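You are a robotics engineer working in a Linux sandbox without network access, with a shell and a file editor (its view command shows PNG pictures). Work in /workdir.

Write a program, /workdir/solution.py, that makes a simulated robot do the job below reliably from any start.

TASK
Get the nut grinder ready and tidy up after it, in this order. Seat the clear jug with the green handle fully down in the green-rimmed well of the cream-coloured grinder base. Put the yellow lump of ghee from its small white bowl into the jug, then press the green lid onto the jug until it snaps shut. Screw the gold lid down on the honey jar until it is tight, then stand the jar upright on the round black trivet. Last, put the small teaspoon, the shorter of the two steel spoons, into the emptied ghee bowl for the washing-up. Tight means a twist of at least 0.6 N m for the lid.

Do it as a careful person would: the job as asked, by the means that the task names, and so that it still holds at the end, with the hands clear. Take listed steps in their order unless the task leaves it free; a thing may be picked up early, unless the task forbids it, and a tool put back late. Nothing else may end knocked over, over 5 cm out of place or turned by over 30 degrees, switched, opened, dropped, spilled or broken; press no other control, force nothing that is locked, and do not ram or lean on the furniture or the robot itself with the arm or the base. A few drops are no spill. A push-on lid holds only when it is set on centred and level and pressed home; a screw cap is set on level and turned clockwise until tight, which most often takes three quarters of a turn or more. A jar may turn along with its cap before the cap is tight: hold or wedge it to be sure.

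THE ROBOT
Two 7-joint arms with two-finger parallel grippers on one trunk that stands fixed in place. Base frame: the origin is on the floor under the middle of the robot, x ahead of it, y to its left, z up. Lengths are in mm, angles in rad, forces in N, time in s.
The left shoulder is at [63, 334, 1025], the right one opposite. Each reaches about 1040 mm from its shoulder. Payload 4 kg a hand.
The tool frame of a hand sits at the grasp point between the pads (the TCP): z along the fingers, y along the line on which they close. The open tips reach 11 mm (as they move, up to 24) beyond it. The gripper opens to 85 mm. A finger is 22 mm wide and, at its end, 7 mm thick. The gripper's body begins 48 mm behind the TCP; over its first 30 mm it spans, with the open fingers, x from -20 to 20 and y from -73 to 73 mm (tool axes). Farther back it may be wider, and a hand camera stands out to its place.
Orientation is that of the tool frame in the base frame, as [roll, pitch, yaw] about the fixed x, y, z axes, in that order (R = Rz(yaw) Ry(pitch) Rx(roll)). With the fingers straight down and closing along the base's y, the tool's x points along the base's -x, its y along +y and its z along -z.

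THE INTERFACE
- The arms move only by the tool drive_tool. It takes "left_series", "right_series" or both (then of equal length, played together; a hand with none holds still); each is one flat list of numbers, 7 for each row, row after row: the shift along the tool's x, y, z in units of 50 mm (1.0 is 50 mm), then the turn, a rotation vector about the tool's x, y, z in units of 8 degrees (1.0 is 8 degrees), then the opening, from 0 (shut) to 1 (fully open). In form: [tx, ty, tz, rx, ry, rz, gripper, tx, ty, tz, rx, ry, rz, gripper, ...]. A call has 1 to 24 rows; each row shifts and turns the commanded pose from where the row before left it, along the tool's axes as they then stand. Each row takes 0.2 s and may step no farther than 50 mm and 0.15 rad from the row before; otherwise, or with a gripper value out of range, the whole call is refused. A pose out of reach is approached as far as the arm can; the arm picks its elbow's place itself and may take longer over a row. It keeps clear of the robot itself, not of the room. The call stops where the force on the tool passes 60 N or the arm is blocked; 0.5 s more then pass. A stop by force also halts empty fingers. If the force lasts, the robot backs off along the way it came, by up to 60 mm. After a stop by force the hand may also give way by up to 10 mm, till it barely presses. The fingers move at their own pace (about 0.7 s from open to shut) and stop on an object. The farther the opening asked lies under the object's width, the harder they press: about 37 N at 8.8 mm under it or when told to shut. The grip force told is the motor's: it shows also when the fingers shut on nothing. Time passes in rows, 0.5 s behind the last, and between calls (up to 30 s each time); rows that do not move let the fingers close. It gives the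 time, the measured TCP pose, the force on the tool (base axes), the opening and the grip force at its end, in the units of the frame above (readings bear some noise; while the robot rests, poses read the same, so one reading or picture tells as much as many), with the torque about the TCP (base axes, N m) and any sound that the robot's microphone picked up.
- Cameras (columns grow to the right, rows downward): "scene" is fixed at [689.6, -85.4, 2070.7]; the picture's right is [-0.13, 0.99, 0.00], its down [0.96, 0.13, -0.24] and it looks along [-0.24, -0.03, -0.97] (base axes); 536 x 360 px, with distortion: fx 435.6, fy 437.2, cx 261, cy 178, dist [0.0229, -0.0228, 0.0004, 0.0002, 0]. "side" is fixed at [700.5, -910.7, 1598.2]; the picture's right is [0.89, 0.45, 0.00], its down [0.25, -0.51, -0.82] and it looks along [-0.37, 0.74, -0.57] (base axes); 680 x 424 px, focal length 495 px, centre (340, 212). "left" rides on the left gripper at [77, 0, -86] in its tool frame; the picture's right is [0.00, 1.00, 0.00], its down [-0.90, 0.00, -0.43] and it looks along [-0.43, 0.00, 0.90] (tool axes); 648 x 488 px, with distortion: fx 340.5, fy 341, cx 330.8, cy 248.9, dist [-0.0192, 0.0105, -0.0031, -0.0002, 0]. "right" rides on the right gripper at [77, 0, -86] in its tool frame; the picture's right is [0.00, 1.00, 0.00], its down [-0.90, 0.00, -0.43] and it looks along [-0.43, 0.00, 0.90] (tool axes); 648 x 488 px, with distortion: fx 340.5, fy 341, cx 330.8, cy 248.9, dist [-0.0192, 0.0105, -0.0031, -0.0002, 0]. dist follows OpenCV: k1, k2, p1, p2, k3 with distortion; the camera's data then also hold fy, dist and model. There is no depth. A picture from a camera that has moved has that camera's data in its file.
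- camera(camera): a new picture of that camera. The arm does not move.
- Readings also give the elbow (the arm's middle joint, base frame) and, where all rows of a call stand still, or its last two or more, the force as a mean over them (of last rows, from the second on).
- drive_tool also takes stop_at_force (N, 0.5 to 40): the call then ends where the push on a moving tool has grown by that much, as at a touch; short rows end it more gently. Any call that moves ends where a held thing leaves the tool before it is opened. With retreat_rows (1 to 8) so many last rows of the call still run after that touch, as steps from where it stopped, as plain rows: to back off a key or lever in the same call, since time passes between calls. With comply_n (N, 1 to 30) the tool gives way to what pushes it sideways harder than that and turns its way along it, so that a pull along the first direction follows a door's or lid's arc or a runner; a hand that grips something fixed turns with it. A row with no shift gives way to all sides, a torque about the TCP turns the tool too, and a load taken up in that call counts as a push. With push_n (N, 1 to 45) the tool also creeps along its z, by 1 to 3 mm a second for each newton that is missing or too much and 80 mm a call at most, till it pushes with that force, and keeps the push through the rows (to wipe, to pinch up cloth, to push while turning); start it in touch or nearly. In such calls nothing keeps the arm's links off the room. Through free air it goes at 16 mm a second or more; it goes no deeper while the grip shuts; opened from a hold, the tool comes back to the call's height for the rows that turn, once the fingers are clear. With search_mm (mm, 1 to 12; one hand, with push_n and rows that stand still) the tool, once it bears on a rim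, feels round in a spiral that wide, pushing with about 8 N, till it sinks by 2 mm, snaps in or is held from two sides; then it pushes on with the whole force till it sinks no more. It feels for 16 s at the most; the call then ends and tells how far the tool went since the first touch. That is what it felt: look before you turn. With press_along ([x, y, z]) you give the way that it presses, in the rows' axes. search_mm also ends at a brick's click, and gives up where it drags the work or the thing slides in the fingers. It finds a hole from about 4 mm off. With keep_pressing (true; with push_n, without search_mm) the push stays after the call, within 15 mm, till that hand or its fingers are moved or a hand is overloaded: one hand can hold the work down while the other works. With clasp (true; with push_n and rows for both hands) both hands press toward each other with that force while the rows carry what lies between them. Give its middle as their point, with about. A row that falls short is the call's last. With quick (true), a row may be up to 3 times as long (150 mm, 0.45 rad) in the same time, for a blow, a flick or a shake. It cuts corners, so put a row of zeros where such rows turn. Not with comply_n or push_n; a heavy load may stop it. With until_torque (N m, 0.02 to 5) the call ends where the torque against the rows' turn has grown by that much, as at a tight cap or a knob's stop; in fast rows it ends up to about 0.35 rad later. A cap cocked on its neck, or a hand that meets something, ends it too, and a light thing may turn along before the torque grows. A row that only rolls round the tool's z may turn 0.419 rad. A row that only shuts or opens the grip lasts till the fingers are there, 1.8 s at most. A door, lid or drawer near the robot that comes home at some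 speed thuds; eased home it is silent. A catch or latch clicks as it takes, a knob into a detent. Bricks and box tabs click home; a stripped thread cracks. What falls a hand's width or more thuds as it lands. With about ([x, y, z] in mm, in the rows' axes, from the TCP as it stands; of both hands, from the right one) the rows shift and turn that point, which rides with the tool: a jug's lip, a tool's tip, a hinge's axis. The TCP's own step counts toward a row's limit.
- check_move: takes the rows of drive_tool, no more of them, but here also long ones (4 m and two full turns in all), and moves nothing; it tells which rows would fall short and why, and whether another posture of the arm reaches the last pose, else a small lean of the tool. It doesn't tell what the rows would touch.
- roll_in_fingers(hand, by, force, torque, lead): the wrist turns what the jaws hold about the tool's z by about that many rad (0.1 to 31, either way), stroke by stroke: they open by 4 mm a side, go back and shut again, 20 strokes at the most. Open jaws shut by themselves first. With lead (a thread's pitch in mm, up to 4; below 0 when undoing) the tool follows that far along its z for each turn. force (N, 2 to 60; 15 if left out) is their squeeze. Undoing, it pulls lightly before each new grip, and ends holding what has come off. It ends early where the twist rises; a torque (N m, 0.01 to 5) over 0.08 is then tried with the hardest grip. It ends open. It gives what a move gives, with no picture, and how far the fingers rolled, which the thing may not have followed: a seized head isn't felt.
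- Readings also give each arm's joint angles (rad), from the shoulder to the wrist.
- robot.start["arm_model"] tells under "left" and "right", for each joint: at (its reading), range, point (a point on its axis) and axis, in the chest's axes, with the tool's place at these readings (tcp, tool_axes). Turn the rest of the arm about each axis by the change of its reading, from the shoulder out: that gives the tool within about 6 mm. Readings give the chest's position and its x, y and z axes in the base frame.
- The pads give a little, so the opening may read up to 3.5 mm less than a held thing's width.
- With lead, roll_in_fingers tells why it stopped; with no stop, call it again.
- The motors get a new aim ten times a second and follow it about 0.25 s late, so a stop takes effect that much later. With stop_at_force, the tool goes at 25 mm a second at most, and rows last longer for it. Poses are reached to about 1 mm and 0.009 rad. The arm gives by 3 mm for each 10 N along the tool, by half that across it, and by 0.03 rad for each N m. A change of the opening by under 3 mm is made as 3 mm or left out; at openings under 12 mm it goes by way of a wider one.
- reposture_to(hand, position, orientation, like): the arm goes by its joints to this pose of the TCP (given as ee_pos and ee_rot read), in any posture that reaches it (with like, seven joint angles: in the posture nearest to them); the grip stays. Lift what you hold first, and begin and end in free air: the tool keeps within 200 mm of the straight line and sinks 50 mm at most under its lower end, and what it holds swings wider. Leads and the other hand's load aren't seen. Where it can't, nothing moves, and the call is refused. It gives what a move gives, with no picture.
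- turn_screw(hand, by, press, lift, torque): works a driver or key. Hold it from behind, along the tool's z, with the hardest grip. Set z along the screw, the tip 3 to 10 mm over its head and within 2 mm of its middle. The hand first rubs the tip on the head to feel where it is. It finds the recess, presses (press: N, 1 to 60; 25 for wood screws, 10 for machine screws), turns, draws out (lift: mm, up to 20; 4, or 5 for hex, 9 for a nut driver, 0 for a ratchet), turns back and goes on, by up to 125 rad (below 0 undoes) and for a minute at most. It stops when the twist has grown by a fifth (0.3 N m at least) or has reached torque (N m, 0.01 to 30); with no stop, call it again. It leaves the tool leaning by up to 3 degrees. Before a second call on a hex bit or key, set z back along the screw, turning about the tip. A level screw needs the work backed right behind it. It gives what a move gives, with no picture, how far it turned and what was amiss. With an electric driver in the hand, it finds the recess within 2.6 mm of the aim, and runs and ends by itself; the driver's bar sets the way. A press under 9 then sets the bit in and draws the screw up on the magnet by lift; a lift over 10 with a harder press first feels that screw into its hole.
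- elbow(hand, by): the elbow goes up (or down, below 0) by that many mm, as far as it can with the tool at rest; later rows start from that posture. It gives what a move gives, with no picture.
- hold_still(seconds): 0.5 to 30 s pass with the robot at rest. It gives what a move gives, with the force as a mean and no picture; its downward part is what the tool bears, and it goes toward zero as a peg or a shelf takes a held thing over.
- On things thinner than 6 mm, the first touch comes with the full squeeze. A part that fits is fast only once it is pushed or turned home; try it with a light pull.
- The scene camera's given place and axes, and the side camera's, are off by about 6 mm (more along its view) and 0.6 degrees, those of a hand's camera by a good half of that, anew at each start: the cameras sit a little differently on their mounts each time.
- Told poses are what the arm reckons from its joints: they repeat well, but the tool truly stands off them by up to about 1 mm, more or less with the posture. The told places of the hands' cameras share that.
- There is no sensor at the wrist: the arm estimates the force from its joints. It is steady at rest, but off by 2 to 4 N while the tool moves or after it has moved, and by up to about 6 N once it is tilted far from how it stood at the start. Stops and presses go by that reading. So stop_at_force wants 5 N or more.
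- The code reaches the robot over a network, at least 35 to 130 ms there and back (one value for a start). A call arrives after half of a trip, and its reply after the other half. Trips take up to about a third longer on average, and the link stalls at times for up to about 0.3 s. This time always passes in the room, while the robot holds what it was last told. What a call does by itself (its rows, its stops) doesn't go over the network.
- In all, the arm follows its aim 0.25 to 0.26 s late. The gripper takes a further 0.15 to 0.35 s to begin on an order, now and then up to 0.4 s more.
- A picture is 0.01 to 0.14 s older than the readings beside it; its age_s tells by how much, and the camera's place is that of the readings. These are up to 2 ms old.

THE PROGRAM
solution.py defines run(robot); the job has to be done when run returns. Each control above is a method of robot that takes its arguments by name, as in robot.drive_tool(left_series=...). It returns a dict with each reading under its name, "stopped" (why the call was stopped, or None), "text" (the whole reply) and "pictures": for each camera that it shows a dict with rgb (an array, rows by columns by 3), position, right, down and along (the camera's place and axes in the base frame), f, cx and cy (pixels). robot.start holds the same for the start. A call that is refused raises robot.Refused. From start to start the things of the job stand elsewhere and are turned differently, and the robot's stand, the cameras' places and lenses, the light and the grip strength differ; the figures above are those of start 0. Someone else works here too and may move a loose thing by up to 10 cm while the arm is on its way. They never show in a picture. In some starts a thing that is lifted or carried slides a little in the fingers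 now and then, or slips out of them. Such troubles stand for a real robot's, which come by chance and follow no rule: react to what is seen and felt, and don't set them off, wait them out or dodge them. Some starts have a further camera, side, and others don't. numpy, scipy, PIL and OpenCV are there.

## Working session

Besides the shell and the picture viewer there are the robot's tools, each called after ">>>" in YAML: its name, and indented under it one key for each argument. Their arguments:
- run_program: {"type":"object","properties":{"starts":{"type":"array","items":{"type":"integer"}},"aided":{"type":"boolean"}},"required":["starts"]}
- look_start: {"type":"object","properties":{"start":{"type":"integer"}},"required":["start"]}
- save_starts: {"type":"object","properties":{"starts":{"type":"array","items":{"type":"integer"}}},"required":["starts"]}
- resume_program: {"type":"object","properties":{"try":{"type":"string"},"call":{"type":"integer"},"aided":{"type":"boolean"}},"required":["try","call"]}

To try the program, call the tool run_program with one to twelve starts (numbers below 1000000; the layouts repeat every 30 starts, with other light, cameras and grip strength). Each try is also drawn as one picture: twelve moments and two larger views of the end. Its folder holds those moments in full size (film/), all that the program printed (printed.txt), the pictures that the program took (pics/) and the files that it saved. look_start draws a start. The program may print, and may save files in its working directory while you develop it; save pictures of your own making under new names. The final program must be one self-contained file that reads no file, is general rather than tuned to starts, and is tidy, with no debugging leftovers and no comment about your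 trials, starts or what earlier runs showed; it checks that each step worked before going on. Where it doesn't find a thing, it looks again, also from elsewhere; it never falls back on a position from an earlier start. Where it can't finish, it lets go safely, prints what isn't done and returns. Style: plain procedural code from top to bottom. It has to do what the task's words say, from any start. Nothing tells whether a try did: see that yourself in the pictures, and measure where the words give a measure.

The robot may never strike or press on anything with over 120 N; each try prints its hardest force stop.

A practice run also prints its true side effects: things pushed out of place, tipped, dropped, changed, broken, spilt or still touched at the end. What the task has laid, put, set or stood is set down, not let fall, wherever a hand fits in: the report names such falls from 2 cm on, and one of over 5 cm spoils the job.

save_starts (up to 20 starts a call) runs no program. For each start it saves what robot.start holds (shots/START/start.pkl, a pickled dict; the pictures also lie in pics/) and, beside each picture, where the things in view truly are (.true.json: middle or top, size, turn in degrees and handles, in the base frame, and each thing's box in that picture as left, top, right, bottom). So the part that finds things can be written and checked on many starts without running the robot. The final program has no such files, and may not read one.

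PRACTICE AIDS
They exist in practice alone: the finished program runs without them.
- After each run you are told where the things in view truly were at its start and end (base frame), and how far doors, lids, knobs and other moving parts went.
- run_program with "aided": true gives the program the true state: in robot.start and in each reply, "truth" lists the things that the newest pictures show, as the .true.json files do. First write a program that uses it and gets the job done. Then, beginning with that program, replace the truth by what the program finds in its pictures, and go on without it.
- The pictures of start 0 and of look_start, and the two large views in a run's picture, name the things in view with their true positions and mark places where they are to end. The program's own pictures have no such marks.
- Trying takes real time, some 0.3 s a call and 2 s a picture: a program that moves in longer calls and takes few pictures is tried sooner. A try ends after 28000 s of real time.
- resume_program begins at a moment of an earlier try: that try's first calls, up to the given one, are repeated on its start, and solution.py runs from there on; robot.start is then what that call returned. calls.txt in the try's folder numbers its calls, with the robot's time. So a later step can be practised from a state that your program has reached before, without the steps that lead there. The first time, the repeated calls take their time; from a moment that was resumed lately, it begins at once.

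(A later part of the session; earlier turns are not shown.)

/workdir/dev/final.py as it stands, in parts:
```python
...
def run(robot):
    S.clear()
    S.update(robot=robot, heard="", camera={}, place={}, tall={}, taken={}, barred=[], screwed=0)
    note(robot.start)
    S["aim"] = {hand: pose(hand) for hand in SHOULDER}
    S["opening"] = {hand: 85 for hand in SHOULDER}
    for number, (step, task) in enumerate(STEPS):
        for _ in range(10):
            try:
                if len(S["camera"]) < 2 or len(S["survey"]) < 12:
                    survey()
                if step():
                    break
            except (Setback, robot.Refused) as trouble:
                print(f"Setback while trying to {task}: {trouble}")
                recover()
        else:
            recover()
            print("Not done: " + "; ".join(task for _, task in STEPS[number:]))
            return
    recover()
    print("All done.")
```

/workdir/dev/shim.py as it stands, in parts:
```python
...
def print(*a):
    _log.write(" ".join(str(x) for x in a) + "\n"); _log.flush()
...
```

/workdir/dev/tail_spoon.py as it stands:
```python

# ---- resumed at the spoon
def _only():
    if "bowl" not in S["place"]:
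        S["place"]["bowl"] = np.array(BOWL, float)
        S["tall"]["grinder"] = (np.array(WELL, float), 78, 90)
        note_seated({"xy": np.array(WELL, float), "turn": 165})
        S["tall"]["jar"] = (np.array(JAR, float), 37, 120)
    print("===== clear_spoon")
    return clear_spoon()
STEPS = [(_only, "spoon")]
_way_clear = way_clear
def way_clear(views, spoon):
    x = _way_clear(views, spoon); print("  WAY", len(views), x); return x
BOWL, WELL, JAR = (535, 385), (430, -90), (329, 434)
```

>>> resume_program:
  try: "056_start5031"
  call: 408
  aided: true

```text
start 5031: the program ran to its end; ended at 779 s after 1 calls; force stops 0; side effects: teaspoon was dropped, not set down; teaspoon was let fall 7 cm into its place; picture: runs/057_start5031/film.png
truly, at the start (base frame, mm): grinder jug middle [520.0, -278.0, 955.0], turned 90.0 degrees; grinder well top [430.0, -90.0, 973.0], turned 90.0 degrees; ghee lump middle [534.0, 386.0, 919.0]; honey jar middle [314.0, 265.0, 948.0], turned -26.0 degrees; trivet middle [328.0, 434.0, 909.0], turned -168.0 degrees; teaspoon middle [580.0, -130.0, 907.0], turned 90.0 degrees; ghee bowl middle [535.0, 385.0, 925.0], turned 90.0 degrees; lid middle [410.0, 210.0, 907.0], turned 90.0 degrees; nut grinder middle [443.0, -90.0, 944.0], turned 90.0 degrees; nut grinder plug middle [337.0, -280.0, 978.0], turned 90.0 degrees; pulse key middle [519.0, -90.0, 931.0], slid to -0.0 (shut 0.0, open 2.0); nut grinder cord middle [372.0, -228.0, 910.0]; pumpkin seed bowl middle [540.0, 269.0, 925.0], turned 90.0 degrees; cashew bowl middle [596.0, 168.0, 925.0], turned 90.0 degrees; date middle [624.0, 279.0, 947.0], turned 87.0 degrees; date middle [607.0, 313.0, 941.0], turned 90.0 degrees
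truly, at the end (base frame, mm): grinder jug middle [410.0, -83.0, 1029.0], turned 162.0 degrees; grinder well top [430.0, -90.0, 973.0], turned 90.0 degrees; ghee lump middle [440.0, -59.0, 1001.0]; honey jar middle [329.0, 434.0, 966.0], turned -27.0 degrees; trivet middle [328.0, 434.0, 909.0], turned -168.0 degrees; teaspoon middle [704.0, -201.0, 917.0], turned -126.0 degrees; ghee bowl middle [535.0, 385.0, 925.0], turned 90.0 degrees; lid middle [329.0, 434.0, 1011.0], turned 131.0 degrees; spoon middle [750.0, -269.0, 909.0], turned -174.0 degrees; grinder lid middle [430.0, -90.0, 1093.0], turned 88.0 degrees; kitchen scale middle [745.0, -120.0, 909.0], turned 94.0 degrees; pulse key middle [519.0, -90.0, 931.0], slid to -0.0 (shut 0.0, open 2.0); grinder beater middle [428.0, -89.0, 990.0], turned to 1.7 degrees (shut 0.0, open 360.0); steel mixing bowl middle [720.0, -440.0, 950.0], turned 90.0 degrees; nut grinder middle [443.0, -90.0, 944.0], turned 90.0 degrees; nut grinder plug middle [337.0, -280.0, 978.0], turned 90.0 degrees
truly, parts that move: pulse key slides from 0 (shut) to 2 (open) mm: -0 at the start, -0 to -0 on the way, -0 at the end; grinder beater turns from 0 (shut) to 360 (open) degrees: 0 at the start, 0 to 1.7 on the way, 1.7 at the end; kitchen scale tare button slides from 0 (shut) to 2 (open) mm: -0 at the start, -0 to -0 on the way, -0 at the end
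time: 779.0
left_ee_pos: [349.9, 460.3, 1200.2]
left_ee_rot: [3.14, -0.002, 0.419]
left_force: [-1.4, 0.2, 0.8]
left_mean force: [-1.33, 0.1, 0.69]
left_moment: [-0.15, -0.31, -0.04]
left_grip_width: 85.2
left_finger_force: 0.0
left_joint angles: [-0.347, 0.021, 0.084, 1.344, -0.003, 1.775, 0.012]
left_elbow: [67.2, 338.1, 1445.0]
right_ee_pos: [633.2, -234.0, 1124.5]
right_ee_rot: [-3.079, -0.04, -0.771]
right_force: [-0.9, -0.1, 0.3]
right_mean force: [-0.9, -0.08, 0.27]
right_moment: [-0.12, -0.22, -0.1]
right_grip_width: 12.0
right_finger_force: 0.0
right_joint angles: [0.335, 0.654, 0.483, 0.712, -0.312, 1.749, -0.791]
right_elbow: [305.9, -251.0, 1356.9]
right joints allow a turn about the tool's z of: [2.443, -4.014]
chest position: [0.0, 0.4, 1024.6]
chest axes: [[1.0, 0.0, 0.0], [0.0, 1.0, 0.0], [0.0, 0.0, 1.0]]
{'name': 'teaspoon', 'centre': [704.0, -201.0, 917.0], 'size': [140.0, 29.0, 14.0], 'yaw': -126.0, 'tilt': 12, 'foot_top_z': [896.0, 938.0], 'handles': [[715.0, -186.0, 921.0]]}
{'name': 'spoon', 'centre': [750.0, -269.0, 909.0], 'size': [189.0, 39.0, 18.0], 'yaw': -174.0, 'tilt': 17, 'foot_top_z': [894.0, 924.0], 'handles': [[777.0, -266.0, 909.0]]}
{'name': 'teaspoon', 'centre': [704.0, -201.0, 917.0], 'size': [140.0, 29.0, 14.0], 'yaw': -126.0, 'tilt': 12, 'foot_top_z': [896.0, 938.0], 'handles': [[715.0, -186.0, 921.0]]}
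{'name': 'spoon', 'centre': [750.0, -269.0, 909.0], 'size': [189.0, 39.0, 18.0], 'yaw': -174.0, 'tilt': 17, 'foot_top_z': [894.0, 924.0], 'handles': [[777.0, -266.0, 909.0]]}
```

>>> resume_program:
  try: "056_start5031"
  call: 338
  aided: true

```text
start 5031: the program ran to its end; ended at 623 s after 1 calls; force stops 0; side effects: teaspoon was dropped, not set down; teaspoon was let fall 7 cm into its place; picture: runs/058_start5031/film.png
truly, at the start (base frame, mm): grinder jug middle [520.0, -278.0, 955.0], turned 90.0 degrees; grinder well top [430.0, -90.0, 973.0], turned 90.0 degrees; ghee lump middle [534.0, 386.0, 919.0]; honey jar middle [314.0, 265.0, 948.0], turned -26.0 degrees; trivet middle [328.0, 434.0, 909.0], turned -168.0 degrees; teaspoon middle [580.0, -130.0, 907.0], turned 90.0 degrees; ghee bowl middle [535.0, 385.0, 925.0], turned 90.0 degrees; lid middle [410.0, 210.0, 907.0], turned 90.0 degrees; nut grinder middle [443.0, -90.0, 944.0], turned 90.0 degrees; nut grinder plug middle [337.0, -280.0, 978.0], turned 90.0 degrees; pulse key middle [519.0, -90.0, 931.0], slid to -0.0 (shut 0.0, open 2.0); nut grinder cord middle [372.0, -228.0, 910.0]; pumpkin seed bowl middle [540.0, 269.0, 925.0], turned 90.0 degrees; cashew bowl middle [596.0, 168.0, 925.0], turned 90.0 degrees; date middle [624.0, 279.0, 947.0], turned 87.0 degrees; date middle [607.0, 313.0, 941.0], turned 90.0 degrees
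truly, at the end (base frame, mm): grinder jug middle [410.0, -83.0, 1029.0], turned 162.0 degrees; grinder well top [430.0, -90.0, 973.0], turned 90.0 degrees; ghee lump middle [440.0, -59.0, 1001.0]; honey jar middle [329.0, 434.0, 966.0], turned -27.0 degrees; trivet middle [328.0, 434.0, 909.0], turned -168.0 degrees; teaspoon middle [650.0, -225.0, 911.0], turned 134.0 degrees; ghee bowl middle [535.0, 385.0, 925.0], turned 90.0 degrees; grinder lid middle [430.0, -90.0, 1093.0], turned 88.0 degrees; lid middle [329.0, 434.0, 1011.0], turned 131.0 degrees; pulse key middle [519.0, -90.0, 931.0], slid to -0.0 (shut 0.0, open 2.0); grinder beater middle [428.0, -89.0, 990.0], turned to 1.7 degrees (shut 0.0, open 360.0); nut grinder middle [443.0, -90.0, 944.0], turned 90.0 degrees; kitchen scale middle [745.0, -120.0, 909.0], turned 94.0 degrees; spoon middle [751.0, -273.0, 909.0], turned -178.0 degrees; nut grinder cord middle [372.0, -228.0, 910.0]; nut grinder plug middle [337.0, -280.0, 978.0], turned 90.0 degrees
truly, parts that move: pulse key slides from 0 (shut) to 2 (open) mm: -0 at the start, -0 to -0 on the way, -0 at the end; grinder beater turns from 0 (shut) to 360 (open) degrees: 0 at the start, 0 to 1.7 on the way, 1.7 at the end; kitchen scale tare button slides from 0 (shut) to 2 (open) mm: -0 at the start, -0 to -0 on the way, -0 at the end
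time: 623.0
left_ee_pos: [349.4, 459.9, 1200.1]
left_ee_rot: [-3.141, -0.002, 0.421]
left_force: [-1.5, 0.2, 0.6]
left_moment: [-0.09, -0.41, 0.05]
left_grip_width: 85.2
left_finger_force: 0.1
left_joint angles: [-0.398, 0.021, 0.03, 1.344, -0.002, 1.775, 0.005]
left_elbow: [66.1, 338.0, 1445.0]
right_ee_pos: [579.4, -125.1, 1125.0]
right_ee_rot: [-3.122, 0.004, -1.571]
right_force: [-1.2, -1.0, 0.0]
right_moment: [0.09, -0.24, -0.19]
right_grip_width: 0.0
right_finger_force: 25.1
right_joint angles: [0.572, 0.637, 0.524, 0.747, -0.311, 1.792, -1.787]
right_elbow: [276.0, -198.1, 1361.0]
right joints allow a turn about the tool's z of: [1.396, -5.236]
chest position: [-0.1, 0.4, 1024.6]
chest axes: [[1.0, 0.0, 0.0001], [0.0, 1.0, 0.0], [-0.0001, 0.0, 1.0]]
stopped in row 6 (right hand): the held thing left the tool; the commanded pose is now the measured one
{'name': 'teaspoon', 'centre': [650.0, -225.0, 911.0], 'size': [140.0, 29.0, 14.0], 'yaw': 134.0, 'tilt': 8, 'foot_top_z': [897.0, 925.0], 'handles': [[664.0, -239.0, 912.0]]}
{'name': 'spoon', 'centre': [751.0, -273.0, 909.0], 'size': [189.0, 39.0, 18.0], 'yaw': -178.0, 'tilt': 17, 'foot_top_z': [894.0, 924.0], 'handles': [[777.0, -272.0, 909.0]]}
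{'name': 'teaspoon', 'centre': [650.0, -225.0, 911.0], 'size': [140.0, 29.0, 14.0], 'yaw': 134.0, 'tilt': 8, 'foot_top_z': [897.0, 925.0], 'handles': [[664.0, -239.0, 912.0]]}
{'name': 'spoon', 'centre': [751.0, -273.0, 909.0], 'size': [189.0, 39.0, 18.0], 'yaw': -178.0, 'tilt': 17, 'foot_top_z': [894.0, 924.0], 'handles': [[777.0, -272.0, 909.0]]}
```

```bash
cd /workdir; cat > solution.py <<'E'
import numpy as np
def show(r):
    print(r["time"], r["right_ee_pos"], r["right_ee_rot"], r["right_force"], r["right_grip_width"], r["right_finger_force"], r.get("stopped"))
def cam(robot):
    r = robot.camera(camera="right")
    for t in r.get("truth", []):
        if "teaspoon" in t["name"]: print(t)
def run(robot):
    show(robot.start); cam(robot)
    show(robot.drive_tool(right_series=[0,0,0,0,0,0,0])); cam(robot)
    show(robot.drive_tool(right_series=[0,0,-.2,0,0,0,0]*3)); cam(robot)
    for k in range(4):
        r = robot.drive_tool(right_series=[0,0,-.6,0,0,0,0]*2); show(r); cam(robot)
E
```

```text
(no output)
```

>>> resume_program:
  try: "056_start5031"
  call: 335
  aided: true

```text
start 5031: the program ran to its end; ended at 625 s after 13 calls; force stops 0; side effects: teaspoon was dropped, not set down; teaspoon was let fall 7 cm into its place; picture: runs/059_start5031/film.png
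truly, at the start (base frame, mm): grinder jug middle [520.0, -278.0, 955.0], turned 90.0 degrees; grinder well top [430.0, -90.0, 973.0], turned 90.0 degrees; ghee lump middle [534.0, 386.0, 919.0]; honey jar middle [314.0, 265.0, 948.0], turned -26.0 degrees; trivet middle [328.0, 434.0, 909.0], turned -168.0 degrees; teaspoon middle [580.0, -130.0, 907.0], turned 90.0 degrees; ghee bowl middle [535.0, 385.0, 925.0], turned 90.0 degrees; lid middle [410.0, 210.0, 907.0], turned 90.0 degrees; nut grinder middle [443.0, -90.0, 944.0], turned 90.0 degrees; nut grinder plug middle [337.0, -280.0, 978.0], turned 90.0 degrees; pulse key middle [519.0, -90.0, 931.0], slid to -0.0 (shut 0.0, open 2.0); nut grinder cord middle [372.0, -228.0, 910.0]; pumpkin seed bowl middle [540.0, 269.0, 925.0], turned 90.0 degrees; cashew bowl middle [596.0, 168.0, 925.0], turned 90.0 degrees; date middle [624.0, 279.0, 947.0], turned 87.0 degrees; date middle [607.0, 313.0, 941.0], turned 90.0 degrees
truly, at the end (base frame, mm): grinder jug middle [410.0, -83.0, 1029.0], turned 162.0 degrees; grinder well top [430.0, -90.0, 973.0], turned 90.0 degrees; ghee lump middle [440.0, -59.0, 1001.0]; honey jar middle [329.0, 434.0, 966.0], turned -27.0 degrees; trivet middle [328.0, 434.0, 909.0], turned -168.0 degrees; teaspoon middle [560.0, -221.0, 908.0], turned 120.0 degrees; ghee bowl middle [535.0, 385.0, 925.0], turned 90.0 degrees; grinder lid middle [430.0, -90.0, 1093.0], turned 88.0 degrees; lid middle [329.0, 434.0, 1011.0], turned 131.0 degrees; grinder beater middle [428.0, -89.0, 990.0], turned to 1.7 degrees (shut 0.0, open 360.0); pulse key middle [519.0, -90.0, 931.0], slid to -0.0 (shut 0.0, open 2.0); nut grinder middle [443.0, -90.0, 944.0], turned 90.0 degrees; kitchen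 scale middle [745.0, -120.0, 909.0], turned 94.0 degrees; spoon middle [750.0, -275.0, 909.0], turned -179.0 degrees; nut grinder plug middle [337.0, -280.0, 978.0], turned 90.0 degrees; nut grinder cord middle [372.0, -228.0, 910.0]
truly, parts that move: pulse key slides from 0 (shut) to 2 (open) mm: -0 at the start, -0 to -0 on the way, -0 at the end; grinder beater turns from 0 (shut) to 360 (open) degrees: 0 at the start, 0 to 1.7 on the way, 1.7 at the end; kitchen scale tare button slides from 0 (shut) to 2 (open) mm: -0 at the start, -0 to -0 on the way, -0 at the end
618.6 [579.6, -124.9, 925.0] [-3.138, 0.003, -1.569] [-0.9, 0.1, 1.0] 28.1 0.0 None
{'name': 'teaspoon', 'centre': [580.0, -130.0, 907.0], 'size': [140.0, 29.0, 14.0], 'yaw': 90.0, 'tilt': 0, 'foot_top_z': [900.0, 914.0], 'handles': [[580.0, -149.0, 907.0]]}
619.9 [579.7, -125.0, 925.4] [-3.136, 0.003, -1.569] [-0.9, 0.1, 1.2] 6.0 30.5 None
{'name': 'teaspoon', 'centre': [580.0, -130.0, 907.0], 'size': [140.0, 29.0, 14.0], 'yaw': 90.0, 'tilt': 0, 'foot_top_z': [900.0, 914.0], 'handles': [[580.0, -149.0, 907.0]]}
621.2 [579.9, -125.1, 956.3] [-3.136, 0.002, -1.569] [-1.6, -0.8, -0.6] 6.0 29.5 None
{'name': 'teaspoon', 'centre': [580.0, -130.0, 938.0], 'size': [140.0, 29.0, 14.0], 'yaw': 90.0, 'tilt': 0, 'foot_top_z': [931.0, 945.0], 'handles': [[580.0, -149.0, 938.0]]}
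622.4 [579.7, -125.4, 1016.0] [-3.136, 0.003, -1.571] [-1.6, -0.7, 0.1] 0.0 24.7 None
{'name': 'teaspoon', 'centre': [571.0, -218.0, 907.0], 'size': [140.0, 29.0, 14.0], 'yaw': 114.0, 'tilt': 168, 'foot_top_z': [890.0, 923.0], 'handles': [[579.0, -236.0, 905.0]]}
623.0 [579.7, -125.1, 1017.9] [-3.136, 0.003, -1.569] [-1.1, -1.0, -0.5] 0.0 24.7 stopped in row 1 (right hand): the held thing left the tool; the commanded pose is now the measured one
{'name': 'teaspoon', 'centre': [560.0, -221.0, 908.0], 'size': [140.0, 29.0, 14.0], 'yaw': 120.0, 'tilt': 176, 'foot_top_z': [897.0, 919.0], 'handles': [[569.0, -238.0, 909.0]]}
624.1 [579.8, -125.9, 1077.6] [-3.136, 0.002, -1.569] [-1.7, -1.3, -1.2] 0.0 24.6 None
{'name': 'teaspoon', 'centre': [560.0, -221.0, 908.0], 'size': [140.0, 29.0, 14.0], 'yaw': 120.0, 'tilt': 176, 'foot_top_z': [897.0, 919.0], 'handles': [[569.0, -238.0, 909.0]]}
625.2 [578.5, -125.1, 1137.6] [-3.136, 0.002, -1.569] [-1.7, -1.3, -0.1] 0.0 25.3 None
{'name': 'teaspoon', 'centre': [560.0, -221.0, 908.0], 'size': [140.0, 29.0, 14.0], 'yaw': 120.0, 'tilt': 176, 'foot_top_z': [897.0, 919.0], 'handles': [[569.0, -238.0, 909.0]]}
```

>>> resume_program:
  try: "056_start5031"
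  call: 404
  aided: true

```text
start 5031: the program ran to its end; ended at 782 s after 13 calls; force stops 0; side effects: teaspoon is still touched; teaspoon was dropped, not set down; teaspoon was let fall 5 cm into its place; picture: runs/060_start5031/film.png
truly, at the start (base frame, mm): grinder jug middle [520.0, -278.0, 955.0], turned 90.0 degrees; grinder well top [430.0, -90.0, 973.0], turned 90.0 degrees; ghee lump middle [534.0, 386.0, 919.0]; honey jar middle [314.0, 265.0, 948.0], turned -26.0 degrees; trivet middle [328.0, 434.0, 909.0], turned -168.0 degrees; teaspoon middle [580.0, -130.0, 907.0], turned 90.0 degrees; ghee bowl middle [535.0, 385.0, 925.0], turned 90.0 degrees; lid middle [410.0, 210.0, 907.0], turned 90.0 degrees; nut grinder middle [443.0, -90.0, 944.0], turned 90.0 degrees; nut grinder plug middle [337.0, -280.0, 978.0], turned 90.0 degrees; pulse key middle [519.0, -90.0, 931.0], slid to -0.0 (shut 0.0, open 2.0); nut grinder cord middle [372.0, -228.0, 910.0]; pumpkin seed bowl middle [540.0, 269.0, 925.0], turned 90.0 degrees; cashew bowl middle [596.0, 168.0, 925.0], turned 90.0 degrees; date middle [624.0, 279.0, 947.0], turned 87.0 degrees; date middle [607.0, 313.0, 941.0], turned 90.0 degrees
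truly, at the end (base frame, mm): grinder jug middle [410.0, -83.0, 1029.0], turned 162.0 degrees; honey jar middle [329.0, 434.0, 966.0], turned -27.0 degrees; trivet middle [328.0, 434.0, 909.0], turned -168.0 degrees; teaspoon middle [637.0, -241.0, 1153.0], turned 139.0 degrees; ghee bowl middle [535.0, 385.0, 925.0], turned 90.0 degrees; lid middle [329.0, 434.0, 1011.0], turned 131.0 degrees; grinder lid middle [430.0, -90.0, 1093.0], turned 88.0 degrees; spoon middle [750.0, -269.0, 909.0], turned -174.0 degrees; pulse key middle [519.0, -90.0, 931.0], slid to -0.0 (shut 0.0, open 2.0); kitchen scale middle [745.0, -120.0, 909.0], turned 94.0 degrees; steel mixing bowl middle [720.0, -440.0, 950.0], turned 90.0 degrees; nut grinder middle [443.0, -90.0, 944.0], turned 90.0 degrees; nut grinder plug middle [337.0, -280.0, 978.0], turned 90.0 degrees; kitchen scale tare button middle [827.0, -59.0, 919.0], slid to -0.0 (shut 0.0, open 2.0); nut grinder cord middle [372.0, -228.0, 910.0]; pumpkin seed bowl middle [540.0, 269.0, 925.0], turned 90.0 degrees
truly, parts that move: pulse key slides from 0 (shut) to 2 (open) mm: -0 at the start, -0 to -0 on the way, -0 at the end; kitchen scale tare button slides from 0 (shut) to 2 (open) mm: -0 at the start, -0 to -0 on the way, -0 at the end
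773.1 [634.0, -232.7, 925.3] [-3.14, 0.0, -0.769] [-0.7, -0.9, 1.9] 28.3 0.0 None
{'name': 'teaspoon', 'centre': [638.0, -238.0, 912.0], 'size': [140.0, 29.0, 14.0], 'yaw': 136.0, 'tilt': 19, 'foot_top_z': [893.0, 930.0], 'handles': [[652.0, -252.0, 913.0]]}
774.6 [634.0, -232.7, 925.6] [-3.14, 0.0, -0.769] [-0.8, -0.7, 2.0] 6.0 29.9 None
{'name': 'teaspoon', 'centre': [638.0, -238.0, 912.0], 'size': [140.0, 29.0, 14.0], 'yaw': 138.0, 'tilt': 20, 'foot_top_z': [893.0, 930.0], 'handles': [[653.0, -251.0, 913.0]]}
775.9 [633.7, -233.9, 956.3] [-3.14, 0.0, -0.769] [-1.3, -1.3, -0.2] 6.0 29.3 None
{'name': 'teaspoon', 'centre': [638.0, -239.0, 942.0], 'size': [140.0, 29.0, 14.0], 'yaw': 138.0, 'tilt': 20, 'foot_top_z': [924.0, 960.0], 'handles': [[653.0, -252.0, 944.0]]}
777.1 [633.7, -233.2, 1015.4] [3.142, 0.0, -0.769] [-1.0, -1.0, -0.7] 6.0 29.0 None
{'name': 'teaspoon', 'centre': [638.0, -238.0, 1002.0], 'size': [140.0, 29.0, 14.0], 'yaw': 138.0, 'tilt': 20, 'foot_top_z': [984.0, 1020.0], 'handles': [[653.0, -251.0, 1003.0]]}
778.2 [633.0, -234.2, 1075.6] [-3.14, 0.0, -0.769] [-0.9, -0.5, -0.8] 6.0 30.2 None
{'name': 'teaspoon', 'centre': [638.0, -239.0, 1061.0], 'size': [140.0, 29.0, 14.0], 'yaw': 138.0, 'tilt': 20, 'foot_top_z': [1043.0, 1080.0], 'handles': [[652.0, -252.0, 1063.0]]}
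779.3 [633.9, -234.8, 1135.2] [3.142, 0.0, -0.771] [0.0, 0.3, -1.1] 6.0 29.9 None
{'name': 'teaspoon', 'centre': [638.0, -240.0, 1122.0], 'size': [140.0, 29.0, 14.0], 'yaw': 139.0, 'tilt': 25, 'foot_top_z': [1103.0, 1141.0], 'handles': [[653.0, -253.0, 1123.0]]}
781.5 [632.3, -235.3, 1166.9] [-3.115, -0.012, -0.768] [-1.4, -0.9, -1.3] 6.0 29.2 None
{'name': 'teaspoon', 'centre': [637.0, -241.0, 1153.0], 'size': [140.0, 29.0, 14.0], 'yaw': 139.0, 'tilt': 24, 'foot_top_z': [1133.0, 1173.0], 'handles': [[651.0, -253.0, 1155.0]]}
```

```bash
cd /workdir; grep -l "teaspoon.*left the tool\|teaspoon.*slid" runs/*/log.txt; for f in $(grep -l "teaspoon.*left the tool" runs/*/log.txt); do echo $f; grep -B7 -A14 "teaspoon.*left the tool" $f | cut -c1-170 | grep -v "^[0-9.]* l " | head -40; done
```

```text
runs/038_start237/log.txt
runs/038_start237/log.txt
694.6 r n10 [579.7, -174.9, 980.4] F[-1.7, -2.6, 0.8] w28.4 f0.0 tw-0.10 J[0.4, 0.6, 0.2, 1.2, -0.1, 1.3, -1.8] 
  FIT close #79 teaspoon [ 579.1 -179.3] foot 0 turn 90 score 1.14 err [-0.9  0.7]
698.2 r n11 [579.5, -175.1, 925.4] F[-0.6, -1.5, 2.4] w28.4 f0.0 tw-0.10 J[0.4, 0.6, 0.2, 1.3, -0.1, 1.2, -1.8] 
  FIT close #80 teaspoon [ 579.  -179.9] foot 0 turn 90 score 0.98 err [-1.   0.1]
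700.4 r n1 [579.6, -175.1, 925.9] F[-0.8, -1.6, 2.4] w6.0 f37.3 tw-0.10 J[0.4, 0.6, 0.2, 1.3, -0.1, 1.2, -1.8] 
701.8 r n3 [579.8, -174.7, 955.5] F[-0.3, -0.3, -2.0] w6.0 f37.3 tw-0.08 J[0.4, 0.6, 0.2, 1.3, -0.1, 1.2, -1.8] 
703.4 r n7 [578.7, -174.1, 1125.1] F[-0.8, -0.6, 0.0] w0.0 f31.9 tw-0.18 J[0.4, 0.6, 0.2, 0.8, -0.1, 1.8, -1.8] ['stopped in row 6 (right hand): the held thing left the t
Setback while trying to put the teaspoon into the ghee bowl: stopped in row 6 (right hand): the held thing left the tool; the commanded pose is now the measured one
704.8 r n1 [578.9, -174.2, 1124.7] F[-1.3, 0.0, 1.6] w12.0 f0.1 tw-0.09 J[0.4, 0.6, 0.2, 0.8, -0.1, 1.8, -1.8] 
706.1 r n3 [578.6, -174.7, 1185.1] F[-0.4, -1.0, -1.1] w12.0 f0.1 tw-0.14 J[0.4, 0.6, 0.2, 0.5, -0.2, 2.0, -1.8] 
708.8 r n9 [349.9, -459.6, 1200.2] F[0.1, 0.5, 0.1] w12.0 f0.0 tw-0.09 J[-0.1, 0.0, 0.3, 1.3, -0.0, 1.8, 0.0] 
===== clear_spoon
  FIT look #81 bowl [534.6 334.9] foot 0 turn 0 score 1.91 err [-0.4 -0.1]
  AREA streaked 0
717.9 r n8 [538.6, -192.4, 1172.2] F[-1.3, -1.0, -1.0] w85.3 f0.0 tw-0.11 J[0.2, 0.2, -0.1, 1.3, 0.0, 1.3, -0.0] 
  FIT look #82 teaspoon [ 585.9 -258.9] foot 0 turn 90 score 0.94 err [-1.1  1.1]
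723.2 r n2 [543.2, -264.6, 1172.7] F[-0.9, 0.0, -2.1] w85.3 f0.1 tw0.07 J[0.1, 0.2, 0.0, 1.3, -0.0, 1.3, 0.0] 
  FIT look #83 teaspoon [ 585.9 -259. ] foot 0 turn 91 score 1.08 err [-1.1  1. ]
735.4 r n15 [586.0, -254.7, 1165.4] F[-1.5, -1.5, 1.3] w28.4 f0.1 tw-0.15 J[0.2, 0.6, 0.3, 0.7, -0.2, 1.9, -1.6] 
743.5 r n10 [586.2, -254.3, 979.4] F[0.2, -1.5, 1.4] w28.4 f0.0 tw-0.07 J[0.3, 0.6, 0.3, 1.3, -0.2, 1.3, -1.6] 
```

```bash
cd /workdir; cat > /tmp/g.py <<'E'
import numpy as np
def show(r):
    print(r["time"], r["right_ee_pos"], r["right_grip_width"], r["right_finger_force"], r.get("stopped"))
def cam(robot):
    r = robot.camera(camera="right")
    for t in r.get("truth", []):
        if "teaspoon" in t["name"]: print(t["centre"], t["yaw"], t["tilt"])
def run(robot):
    robot.drive_tool(right_series=[-DX/50,0,0,0,0,0,28/85])
    show(robot.drive_tool(right_series=[0,0,0,0,0,0,0])); cam(robot)
    show(robot.drive_tool(right_series=[0,0,-.2,0,0,0,0]*3)); cam(robot)
    r = robot.drive_tool(right_series=[0,0,-.6,0,0,0,0]*6); show(r); cam(robot)
    show(robot.hold_still(seconds=1)); cam(robot)
E
(cat /tmp/g.py; echo "DX=6") > solution.py
```

```text
(no output)
```

>>> resume_program:
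  try: "056_start5031"
  call: 335
  aided: true

```text
start 5031: the program ran to its end; ended at 626 s after 9 calls; force stops 0; side effects: teaspoon is still touched; picture: runs/061_start5031/film.png
truly, at the start (base frame, mm): grinder jug middle [520.0, -278.0, 955.0], turned 90.0 degrees; grinder well top [430.0, -90.0, 973.0], turned 90.0 degrees; ghee lump middle [534.0, 386.0, 919.0]; honey jar middle [314.0, 265.0, 948.0], turned -26.0 degrees; trivet middle [328.0, 434.0, 909.0], turned -168.0 degrees; teaspoon middle [580.0, -130.0, 907.0], turned 90.0 degrees; ghee bowl middle [535.0, 385.0, 925.0], turned 90.0 degrees; lid middle [410.0, 210.0, 907.0], turned 90.0 degrees; nut grinder middle [443.0, -90.0, 944.0], turned 90.0 degrees; nut grinder plug middle [337.0, -280.0, 978.0], turned 90.0 degrees; pulse key middle [519.0, -90.0, 931.0], slid to -0.0 (shut 0.0, open 2.0); nut grinder cord middle [372.0, -228.0, 910.0]; pumpkin seed bowl middle [540.0, 269.0, 925.0], turned 90.0 degrees; cashew bowl middle [596.0, 168.0, 925.0], turned 90.0 degrees; date middle [624.0, 279.0, 947.0], turned 87.0 degrees; date middle [607.0, 313.0, 941.0], turned 90.0 degrees
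truly, at the end (base frame, mm): grinder jug middle [410.0, -83.0, 1029.0], turned 162.0 degrees; honey jar middle [329.0, 434.0, 966.0], turned -27.0 degrees; trivet middle [328.0, 434.0, 909.0], turned -168.0 degrees; teaspoon middle [580.0, -130.0, 1116.0], turned 90.0 degrees; ghee bowl middle [535.0, 385.0, 925.0], turned 90.0 degrees; grinder lid middle [430.0, -90.0, 1093.0], turned 88.0 degrees; lid middle [329.0, 434.0, 1011.0], turned 131.0 degrees; pulse key middle [519.0, -90.0, 931.0], slid to -0.0 (shut 0.0, open 2.0); nut grinder middle [443.0, -90.0, 944.0], turned 90.0 degrees; kitchen scale middle [745.0, -120.0, 909.0], turned 94.0 degrees; spoon middle [750.0, -275.0, 909.0], turned -179.0 degrees; nut grinder plug middle [337.0, -280.0, 978.0], turned 90.0 degrees; nut grinder cord middle [372.0, -228.0, 910.0]; kitchen scale tare button middle [827.0, -59.0, 919.0], slid to -0.0 (shut 0.0, open 2.0); cashew bowl middle [596.0, 168.0, 925.0], turned 90.0 degrees; pistachio bowl middle [711.0, 155.0, 925.0], turned 90.0 degrees
truly, parts that move: pulse key slides from 0 (shut) to 2 (open) mm: -0 at the start, -0 to -0 on the way, -0 at the end; kitchen scale tare button slides from 0 (shut) to 2 (open) mm: -0 at the start, -0 to -0 on the way, -0 at the end
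620.6 [579.7, -119.4, 925.6] 6.0 30.2 None
[580.0, -130.0, 907.0] 90.0 0
621.9 [579.8, -119.3, 955.8] 6.0 30.5 None
[580.0, -130.0, 937.0] 90.0 0
623.8 [579.4, -119.5, 1135.2] 6.0 30.1 None
[579.0, -130.0, 1117.0] 90.0 1
625.5 [579.5, -119.2, 1135.0] 6.0 30.3 None
[580.0, -130.0, 1116.0] 90.0 1
```

```bash
cd /workdir; (cat /tmp/g.py; echo "DX=0") > solution.py
```

```text
(no output)
```

>>> resume_program:
  try: "056_start5031"
  call: 335
  aided: true

```text
start 5031: the program ran to its end; ended at 626 s after 9 calls; force stops 0; side effects: teaspoon is still touched; picture: runs/062_start5031/film.png
truly, at the start (base frame, mm): grinder jug middle [520.0, -278.0, 955.0], turned 90.0 degrees; grinder well top [430.0, -90.0, 973.0], turned 90.0 degrees; ghee lump middle [534.0, 386.0, 919.0]; honey jar middle [314.0, 265.0, 948.0], turned -26.0 degrees; trivet middle [328.0, 434.0, 909.0], turned -168.0 degrees; teaspoon middle [580.0, -130.0, 907.0], turned 90.0 degrees; ghee bowl middle [535.0, 385.0, 925.0], turned 90.0 degrees; lid middle [410.0, 210.0, 907.0], turned 90.0 degrees; nut grinder middle [443.0, -90.0, 944.0], turned 90.0 degrees; nut grinder plug middle [337.0, -280.0, 978.0], turned 90.0 degrees; pulse key middle [519.0, -90.0, 931.0], slid to -0.0 (shut 0.0, open 2.0); nut grinder cord middle [372.0, -228.0, 910.0]; pumpkin seed bowl middle [540.0, 269.0, 925.0], turned 90.0 degrees; cashew bowl middle [596.0, 168.0, 925.0], turned 90.0 degrees; date middle [624.0, 279.0, 947.0], turned 87.0 degrees; date middle [607.0, 313.0, 941.0], turned 90.0 degrees
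truly, at the end (base frame, mm): grinder jug middle [410.0, -83.0, 1029.0], turned 162.0 degrees; honey jar middle [329.0, 434.0, 966.0], turned -27.0 degrees; trivet middle [328.0, 434.0, 909.0], turned -168.0 degrees; teaspoon middle [580.0, -130.0, 1117.0], turned 90.0 degrees; ghee bowl middle [535.0, 385.0, 925.0], turned 90.0 degrees; grinder lid middle [430.0, -90.0, 1093.0], turned 88.0 degrees; lid middle [329.0, 434.0, 1011.0], turned 131.0 degrees; pulse key middle [519.0, -90.0, 931.0], slid to -0.0 (shut 0.0, open 2.0); nut grinder middle [443.0, -90.0, 944.0], turned 90.0 degrees; kitchen scale middle [745.0, -120.0, 909.0], turned 94.0 degrees; spoon middle [750.0, -275.0, 909.0], turned -179.0 degrees; nut grinder plug middle [337.0, -280.0, 978.0], turned 90.0 degrees; nut grinder cord middle [372.0, -228.0, 910.0]; kitchen scale tare button middle [827.0, -59.0, 919.0], slid to -0.0 (shut 0.0, open 2.0); cashew bowl middle [596.0, 168.0, 925.0], turned 90.0 degrees; pistachio bowl middle [711.0, 155.0, 925.0], turned 90.0 degrees
truly, parts that move: pulse key slides from 0 (shut) to 2 (open) mm: -0 at the start, -0 to -0 on the way, -0 at the end; kitchen scale tare button slides from 0 (shut) to 2 (open) mm: -0 at the start, -0 to -0 on the way, -0 at the end
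620.6 [579.8, -125.0, 925.5] 6.0 29.9 None
[580.0, -130.0, 907.0] 90.0 1
621.9 [579.6, -125.3, 956.6] 6.0 30.3 None
[580.0, -130.0, 938.0] 90.0 1
623.8 [579.1, -125.4, 1135.9] 6.0 30.5 None
[579.0, -130.0, 1117.0] 90.0 1
625.5 [579.3, -125.3, 1135.5] 6.0 30.7 None
[580.0, -130.0, 1117.0] 90.0 1
```

```bash
cd /workdir; cat > /tmp/g.py <<'E'
import numpy as np
def show(r):
    print(r["time"], r["right_ee_pos"], r["right_grip_width"], r["right_finger_force"], r.get("stopped"))
def cam(robot):
    r = robot.camera(camera="right")
    for t in r.get("truth", []):
        if "teaspoon" in t["name"]: print(t["centre"], t["yaw"], t["tilt"])
def run(robot):
    show(robot.drive_tool(right_series=[-DX/550,0,.1,0,0,0,28/85]*11, stop_at_force=6)); cam(robot)
    show(robot.drive_tool(right_series=[0,0,0,0,0,0,0]))
    show(robot.drive_tool(right_series=[0,0,-.2,0,0,0,0]*3))
    r = robot.drive_tool(right_series=[0,0,-.6,0,0,0,0]*6); show(r); cam(robot)
    show(robot.hold_still(seconds=1)); cam(robot)
E
(cat /tmp/g.py; echo "DX=6") > solution.py
```

```text
(no output)
```

>>> resume_program:
  try: "056_start5031"
  call: 333
  aided: true

```text
start 5031: the program ran to its end; ended at 624 s after 8 calls; force stops 0; side effects: teaspoon was dropped, not set down; teaspoon was let fall 7 cm into its place; picture: runs/063_start5031/film.png
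truly, at the start (base frame, mm): grinder jug middle [520.0, -278.0, 955.0], turned 90.0 degrees; grinder well top [430.0, -90.0, 973.0], turned 90.0 degrees; ghee lump middle [534.0, 386.0, 919.0]; honey jar middle [314.0, 265.0, 948.0], turned -26.0 degrees; trivet middle [328.0, 434.0, 909.0], turned -168.0 degrees; teaspoon middle [580.0, -130.0, 907.0], turned 90.0 degrees; ghee bowl middle [535.0, 385.0, 925.0], turned 90.0 degrees; lid middle [410.0, 210.0, 907.0], turned 90.0 degrees; nut grinder middle [443.0, -90.0, 944.0], turned 90.0 degrees; nut grinder plug middle [337.0, -280.0, 978.0], turned 90.0 degrees; pulse key middle [519.0, -90.0, 931.0], slid to -0.0 (shut 0.0, open 2.0); nut grinder cord middle [372.0, -228.0, 910.0]; pumpkin seed bowl middle [540.0, 269.0, 925.0], turned 90.0 degrees; cashew bowl middle [596.0, 168.0, 925.0], turned 90.0 degrees; date middle [624.0, 279.0, 947.0], turned 87.0 degrees; date middle [607.0, 313.0, 941.0], turned 90.0 degrees
truly, at the end (base frame, mm): grinder jug middle [410.0, -83.0, 1029.0], turned 162.0 degrees; grinder well top [430.0, -90.0, 973.0], turned 90.0 degrees; ghee lump middle [440.0, -59.0, 1001.0]; honey jar middle [329.0, 434.0, 966.0], turned -27.0 degrees; trivet middle [328.0, 434.0, 909.0], turned -168.0 degrees; teaspoon middle [568.0, -217.0, 907.0], turned 85.0 degrees; ghee bowl middle [535.0, 385.0, 925.0], turned 90.0 degrees; grinder lid middle [430.0, -90.0, 1093.0], turned 88.0 degrees; lid middle [329.0, 434.0, 1011.0], turned 131.0 degrees; pulse key middle [519.0, -90.0, 931.0], slid to -0.0 (shut 0.0, open 2.0); grinder beater middle [428.0, -89.0, 990.0], turned to 1.7 degrees (shut 0.0, open 360.0); nut grinder middle [443.0, -90.0, 944.0], turned 90.0 degrees; kitchen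 scale middle [745.0, -120.0, 909.0], turned 94.0 degrees; spoon middle [750.0, -275.0, 909.0], turned -179.0 degrees; nut grinder cord middle [372.0, -228.0, 910.0]; nut grinder plug middle [337.0, -280.0, 978.0], turned 90.0 degrees
truly, parts that move: pulse key slides from 0 (shut) to 2 (open) mm: -0 at the start, -0 to -0 on the way, -0 at the end; grinder beater turns from 0 (shut) to 360 (open) degrees: 0 at the start, 0 to 1.7 on the way, 1.7 at the end; kitchen scale tare button slides from 0 (shut) to 2 (open) mm: -0 at the start, -0 to -0 on the way, -0 at the end
618.0 [578.9, -119.0, 924.8] 28.1 0.1 None
[580.0, -130.0, 907.0] 90.0 0
619.5 [580.1, -119.0, 925.3] 5.5 30.1 None
620.7 [580.0, -120.0, 955.6] 5.5 29.4 None
622.4 [579.3, -119.4, 1108.3] 0.0 25.4 stopped in row 6 (right hand): the held thing left the tool; the commanded pose is now the measured one
[568.0, -217.0, 907.0] 85.0 18
624.1 [579.2, -119.5, 1108.4] 0.0 25.1 None
[568.0, -217.0, 907.0] 85.0 18
```

```bash
cd /workdir; cp dev/final.py solution.py; cat dev/ds.py; ls dev; for r in 046_start5010 047_start5028; do echo $r; tail -75 runs/$r/calls.txt | awk '{printf "%s %s %s; ", $1,$2,substr($4,1,1)}'; echo; ls runs/$r/pics | grep png | tail -22 | tr '\n' ' '; echo; done
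```

```text
import sys,pickle,glob,re,os
sys.path.insert(0,'/workdir/dev')
import final as F
from final import *
np.set_printoptions(suppress=True,precision=2,linewidth=220)
TN = {'well':'grinder well','green lid':'grinder lid','gold lid':'lid','trivet':'trivet','jar':'honey jar','honey':'honey jar','jug':'grinder jug','bowl':'ghee bowl','ghee':'ghee lump','teaspoon':'teaspoon'}
def tru(T,name):
    t=T.get(TN[name])
    if not t: return np.full(3,np.nan)
    c=np.array(t.get('centre',t.get('top')),float)
    if name=='jug': c[:2]-=21.6*unit(t['yaw'])
    return c
def runs(pat='/workdir/runs/0*'):
    return [r for r in sorted(glob.glob(pat)) if len(glob.glob(r+'/0[01]*_survey.pkl'))>=12 and len(glob.glob(r+'/*.pkl'))>14 and os.path.exists(r+'/001_survey.pkl')]
class Run:
    def __init__(s,d,balance=True):
        s.d=d; s.fs=sorted(glob.glob(d+'/*.pkl')); s.seat={}; s.gain={}
        for f in s.fs[12:60]:
            p=pickle.load(open(f,'rb'))
            if p['seat'] is not None: s.seat[p['hand']]=p['seat']
            if len(s.seat)==2: break
        P=[pickle.load(open(f,'rb')) for f in s.fs[:12]]; s.T=P[-1]['truth']
        for h,side,Q in (('right',-1,P[:6]),('left',1,P[6:])):
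            s.seat.setdefault(h,np.zeros(6))
            s.gain[h]=find_gain([make_view(p,p['pose'],p['width'],np.zeros(6),np.ones(3)) for p in Q],np.array([520.,side*200.])) if balance else np.ones(3)
    def view(s,n):
        p=pickle.load(open(s.fs[n-1],'rb')); v=make_view(p,p['pose'],p['width'],s.seat[p['hand']],s.gain[p['hand']]); v['truth']=p['truth']; v['hand']=p['hand']; return v
    def survey(s): return [s.view(n) for n in range(1,13)]
    def fits(s,kind):
        return [(int(m[1]),m[2],np.array([float(m[3]),float(m[4])]),int(m[5]),float(m[6]),float(m[7])) for m in re.finditer(r'FIT '+kind+r' #(\d+) ([a-z ]+) \[ *([-\d.]+) +([-\d.]+) *\] foot (\d+) turn (-?\d+) score ([-\d.]+)',open(s.d+'/log.txt').read())]
def tw(c): return np.array([np.log(c[1]), np.log(c[1]**2/(c[0]*c[2])), np.log(c[0]/c[2])])
aided.py
base.py
c1.pkl
c1.py
c10.py
c11.py
c12.py
c13.py
c14.py
c15.py
c2.py
c3.py
c4.py
c5.py
c6.py
c7.pkl
c7.py
c8.py
c9.py
cache
cal0.pkl
cal2.py
cal3.py
cals.pkl
cals2.pkl
dat.py
data.py
dbg.sh
ds.py
e1.py
e2.py
e3.py
e4.py
e5.py
e6.py
e7.py
ed.py
ed1.py
ed10.py
ed11.py
ed2.py
ed3.py
ed4.py
ed5.py
ed6.py
ed7.py
ed8.py
ed9.py
final.py
final_v1.py
final_v2.py
final_v3.py
final_v4.py
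final_v5.py
final_v6.py
final_v7.py
fk.py
g1.py
g10.py
g11.py
g12.py
g13.py
g2.py
g3.py
g4.py
g5.py
g6.py
g7.py
g8.py
g9.py
goldheld.pkl
h1.py
h2.py
h3.py
h4.py
h5.py
h6.py
meas.py
mem.py
mk.py
o.png
seats.pkl
shim.py
tail_push.py
tail_spoon.py
vis.py
vis0.py
x1.py
x2.py
x3.py
x4.py
x5.py
046_start5010
301 508.7 d; 302 511.5 d; 303 516.2 d; 304 523.9 r; 305 525.5 d; 306 525.5 c; 307 526.9 d; 308 526.9 c; 309 528.3 d; 310 528.3 c; 311 530.9 d; 312 530.9 c; 313 534.0 d; 314 558.9 d; 315 559.0 c; 316 563.2 d; 317 563.3 c; 318 567.5 d; 319 567.5 c; 320 572.1 d; 321 572.1 c; 322 579.2 d; 323 587.3 d; 324 587.3 c; 325 590.4 d; 326 590.4 c; 327 592.0 d; 328 593.2 d; 329 593.9 d; 330 595.0 d; 331 596.1 d; 332 597.3 d; 333 599.7 d; 334 602.4 d; 335 602.4 c; 336 605.4 d; 337 607.9 d; 338 608.0 c; 339 614.0 d; 340 622.0 d; 341 622.0 c; 342 625.2 d; 343 625.3 c; 344 626.9 d; 345 628.3 d; 346 630.6 d; 347 633.3 d; 348 633.4 c; 349 636.4 d; 350 639.2 d; 351 639.3 c; 352 643.5 d; 353 643.6 c; 354 649.8 d; 355 657.8 d; 356 657.8 c; 357 661.5 d; 358 661.6 c; 359 663.2 d; 360 665.1 d; 361 667.1 d; 362 673.1 d; 363 675.6 d; 364 679.9 d; 365 680.0 c; 366 680.8 d; 367 682.4 d; 368 686.1 d; 369 687.3 d; 370 688.6 d; 371 690.7 d; 372 695.0 d; 373 697.8 d; 374 697.8 c; 375 700.4 d; 
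336_left.png 347_left.png 349_left.png 351_left.png 353_left.png 357_right.png 359_right.png 361_right.png 363_right.png 366_right.png 369_right.png 378_left.png 381_right.png 385_right.png 387_right.png 392_left.png 395_right.png 397_right.png 401_right.png 403_right.png 410_left.png 420_left.png 
047_start5028
289 520.5 c; 290 521.8 d; 291 521.9 c; 292 523.2 d; 293 523.3 c; 294 524.6 d; 295 524.7 c; 296 526.0 d; 297 526.1 c; 298 527.4 d; 299 527.5 c; 300 528.8 d; 301 533.4 d; 302 533.5 c; 303 538.2 d; 304 538.3 c; 305 539.2 d; 306 539.3 c; 307 540.2 d; 308 543.6 d; 309 544.8 d; 310 546.0 d; 311 548.3 d; 312 552.4 d; 313 557.3 d; 314 565.9 r; 315 567.3 d; 316 567.4 c; 317 568.9 d; 318 569.0 c; 319 570.5 d; 320 570.6 c; 321 572.4 d; 322 572.6 c; 323 574.7 d; 324 599.8 d; 325 599.9 c; 326 607.8 d; 327 615.8 d; 328 615.9 c; 329 619.2 d; 330 619.4 c; 331 621.1 d; 332 622.5 d; 333 623.7 d; 334 624.9 d; 335 626.3 d; 336 629.1 d; 337 631.1 d; 338 631.3 c; 339 633.4 d; 340 636.4 d; 341 636.5 c; 342 643.4 d; 343 652.1 d; 344 652.2 c; 345 655.4 d; 346 655.5 c; 347 657.2 d; 348 658.4 d; 349 660.4 d; 350 666.0 d; 351 668.4 d; 352 672.0 d; 353 672.1 c; 354 673.0 d; 355 674.9 d; 356 678.2 d; 357 679.5 d; 358 680.9 d; 359 682.3 d; 360 686.7 d; 361 689.7 d; 362 689.8 c; 363 692.1 d; 
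331_left.png 333_left.png 335_left.png 337_left.png 339_left.png 341_left.png 344_right.png 347_left.png 349_left.png 360_left.png 362_left.png 364_left.png 366_left.png 370_right.png 373_right.png 375_right.png 383_left.png 387_right.png 390_right.png 392_right.png 400_left.png 409_left.png 
```

```bash
cd /workdir; cat dev/final.py dev/shim.py dev/tail_spoon.py | sed 's/for _ in range(10):/for _ in range(2):/' > solution.py; cat dev/tail_push.py
```

```text
_only0 = _only
def _only():
    if "pushed" not in D:
        D["pushed"] = 1
        S["tall"]["grinder"] = (np.array(WELL, float), 78, 90)
        note_seated({"xy": np.array(WELL, float), "turn": 165})
        slide_spoon(locate("right", "teaspoon"), PUSH)
    return _only0()
STEPS = [(_only, "spoon")]
_fa = fingertips_at
def fingertips_at(spot, heading, cost):
    return _fa(spot, heading, -100 if cost and FARGRIP else cost)
_bg = best_grasp
def best_grasp(o, w):
    r = _bg(o, w); print("  GRASP", r[0], heading_and_lean(r[1]), clearance(r[0], r[1], w)); return r
PUSH, FARGRIP = 73, True
```

>>> resume_program:
  try: "056_start5031"
  call: 408
  aided: true

```text
start 5031: the program ran to its end; ended at 1201 s after 168 calls; force stops 0; side effects: teaspoon was dropped, not set down; teaspoon was let fall 7 cm into its place; picture: runs/064_start5031/film.png
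truly, at the start (base frame, mm): grinder jug middle [520.0, -278.0, 955.0], turned 90.0 degrees; grinder well top [430.0, -90.0, 973.0], turned 90.0 degrees; ghee lump middle [534.0, 386.0, 919.0]; honey jar middle [314.0, 265.0, 948.0], turned -26.0 degrees; trivet middle [328.0, 434.0, 909.0], turned -168.0 degrees; teaspoon middle [580.0, -130.0, 907.0], turned 90.0 degrees; ghee bowl middle [535.0, 385.0, 925.0], turned 90.0 degrees; lid middle [410.0, 210.0, 907.0], turned 90.0 degrees; nut grinder middle [443.0, -90.0, 944.0], turned 90.0 degrees; nut grinder plug middle [337.0, -280.0, 978.0], turned 90.0 degrees; pulse key middle [519.0, -90.0, 931.0], slid to -0.0 (shut 0.0, open 2.0); nut grinder cord middle [372.0, -228.0, 910.0]; pumpkin seed bowl middle [540.0, 269.0, 925.0], turned 90.0 degrees; cashew bowl middle [596.0, 168.0, 925.0], turned 90.0 degrees; date middle [624.0, 279.0, 947.0], turned 87.0 degrees; date middle [607.0, 313.0, 941.0], turned 90.0 degrees
truly, at the end (base frame, mm): grinder jug middle [410.0, -83.0, 1029.0], turned 162.0 degrees; honey jar middle [329.0, 434.0, 966.0], turned -27.0 degrees; trivet middle [328.0, 434.0, 909.0], turned -168.0 degrees; teaspoon middle [704.0, -201.0, 917.0], turned -126.0 degrees; ghee bowl middle [535.0, 385.0, 925.0], turned 90.0 degrees; lid middle [329.0, 434.0, 1011.0], turned 131.0 degrees; nut grinder plug middle [337.0, -280.0, 978.0], turned 90.0 degrees; side plate middle [430.0, -500.0, 910.0], turned 90.0 degrees; nut grinder cord middle [372.0, -228.0, 910.0]; pumpkin seed bowl middle [540.0, 269.0, 925.0], turned 90.0 degrees; date middle [607.0, 313.0, 941.0], turned 90.0 degrees; grinder lid middle [430.0, -90.0, 1093.0], turned 88.0 degrees; cardamom bowl middle [636.0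, 442.0, 925.0], turned 90.0 degrees; wooden spatula middle [590.0, 595.0, 906.0], turned 178.0 degrees; date middle [629.0, 348.0, 937.0], turned 35.0 degrees; date middle [624.0, 279.0, 947.0], turned 87.0 degrees
truly, parts that move: pulse key slides from 0 (shut) to 2 (open) mm: -0 at the start, -0 to -0 on the way, -0 at the end; kitchen scale tare button slides from 0 (shut) to 2 (open) mm: -0 at the start, -0 to -0 on the way, -0 at the end
```

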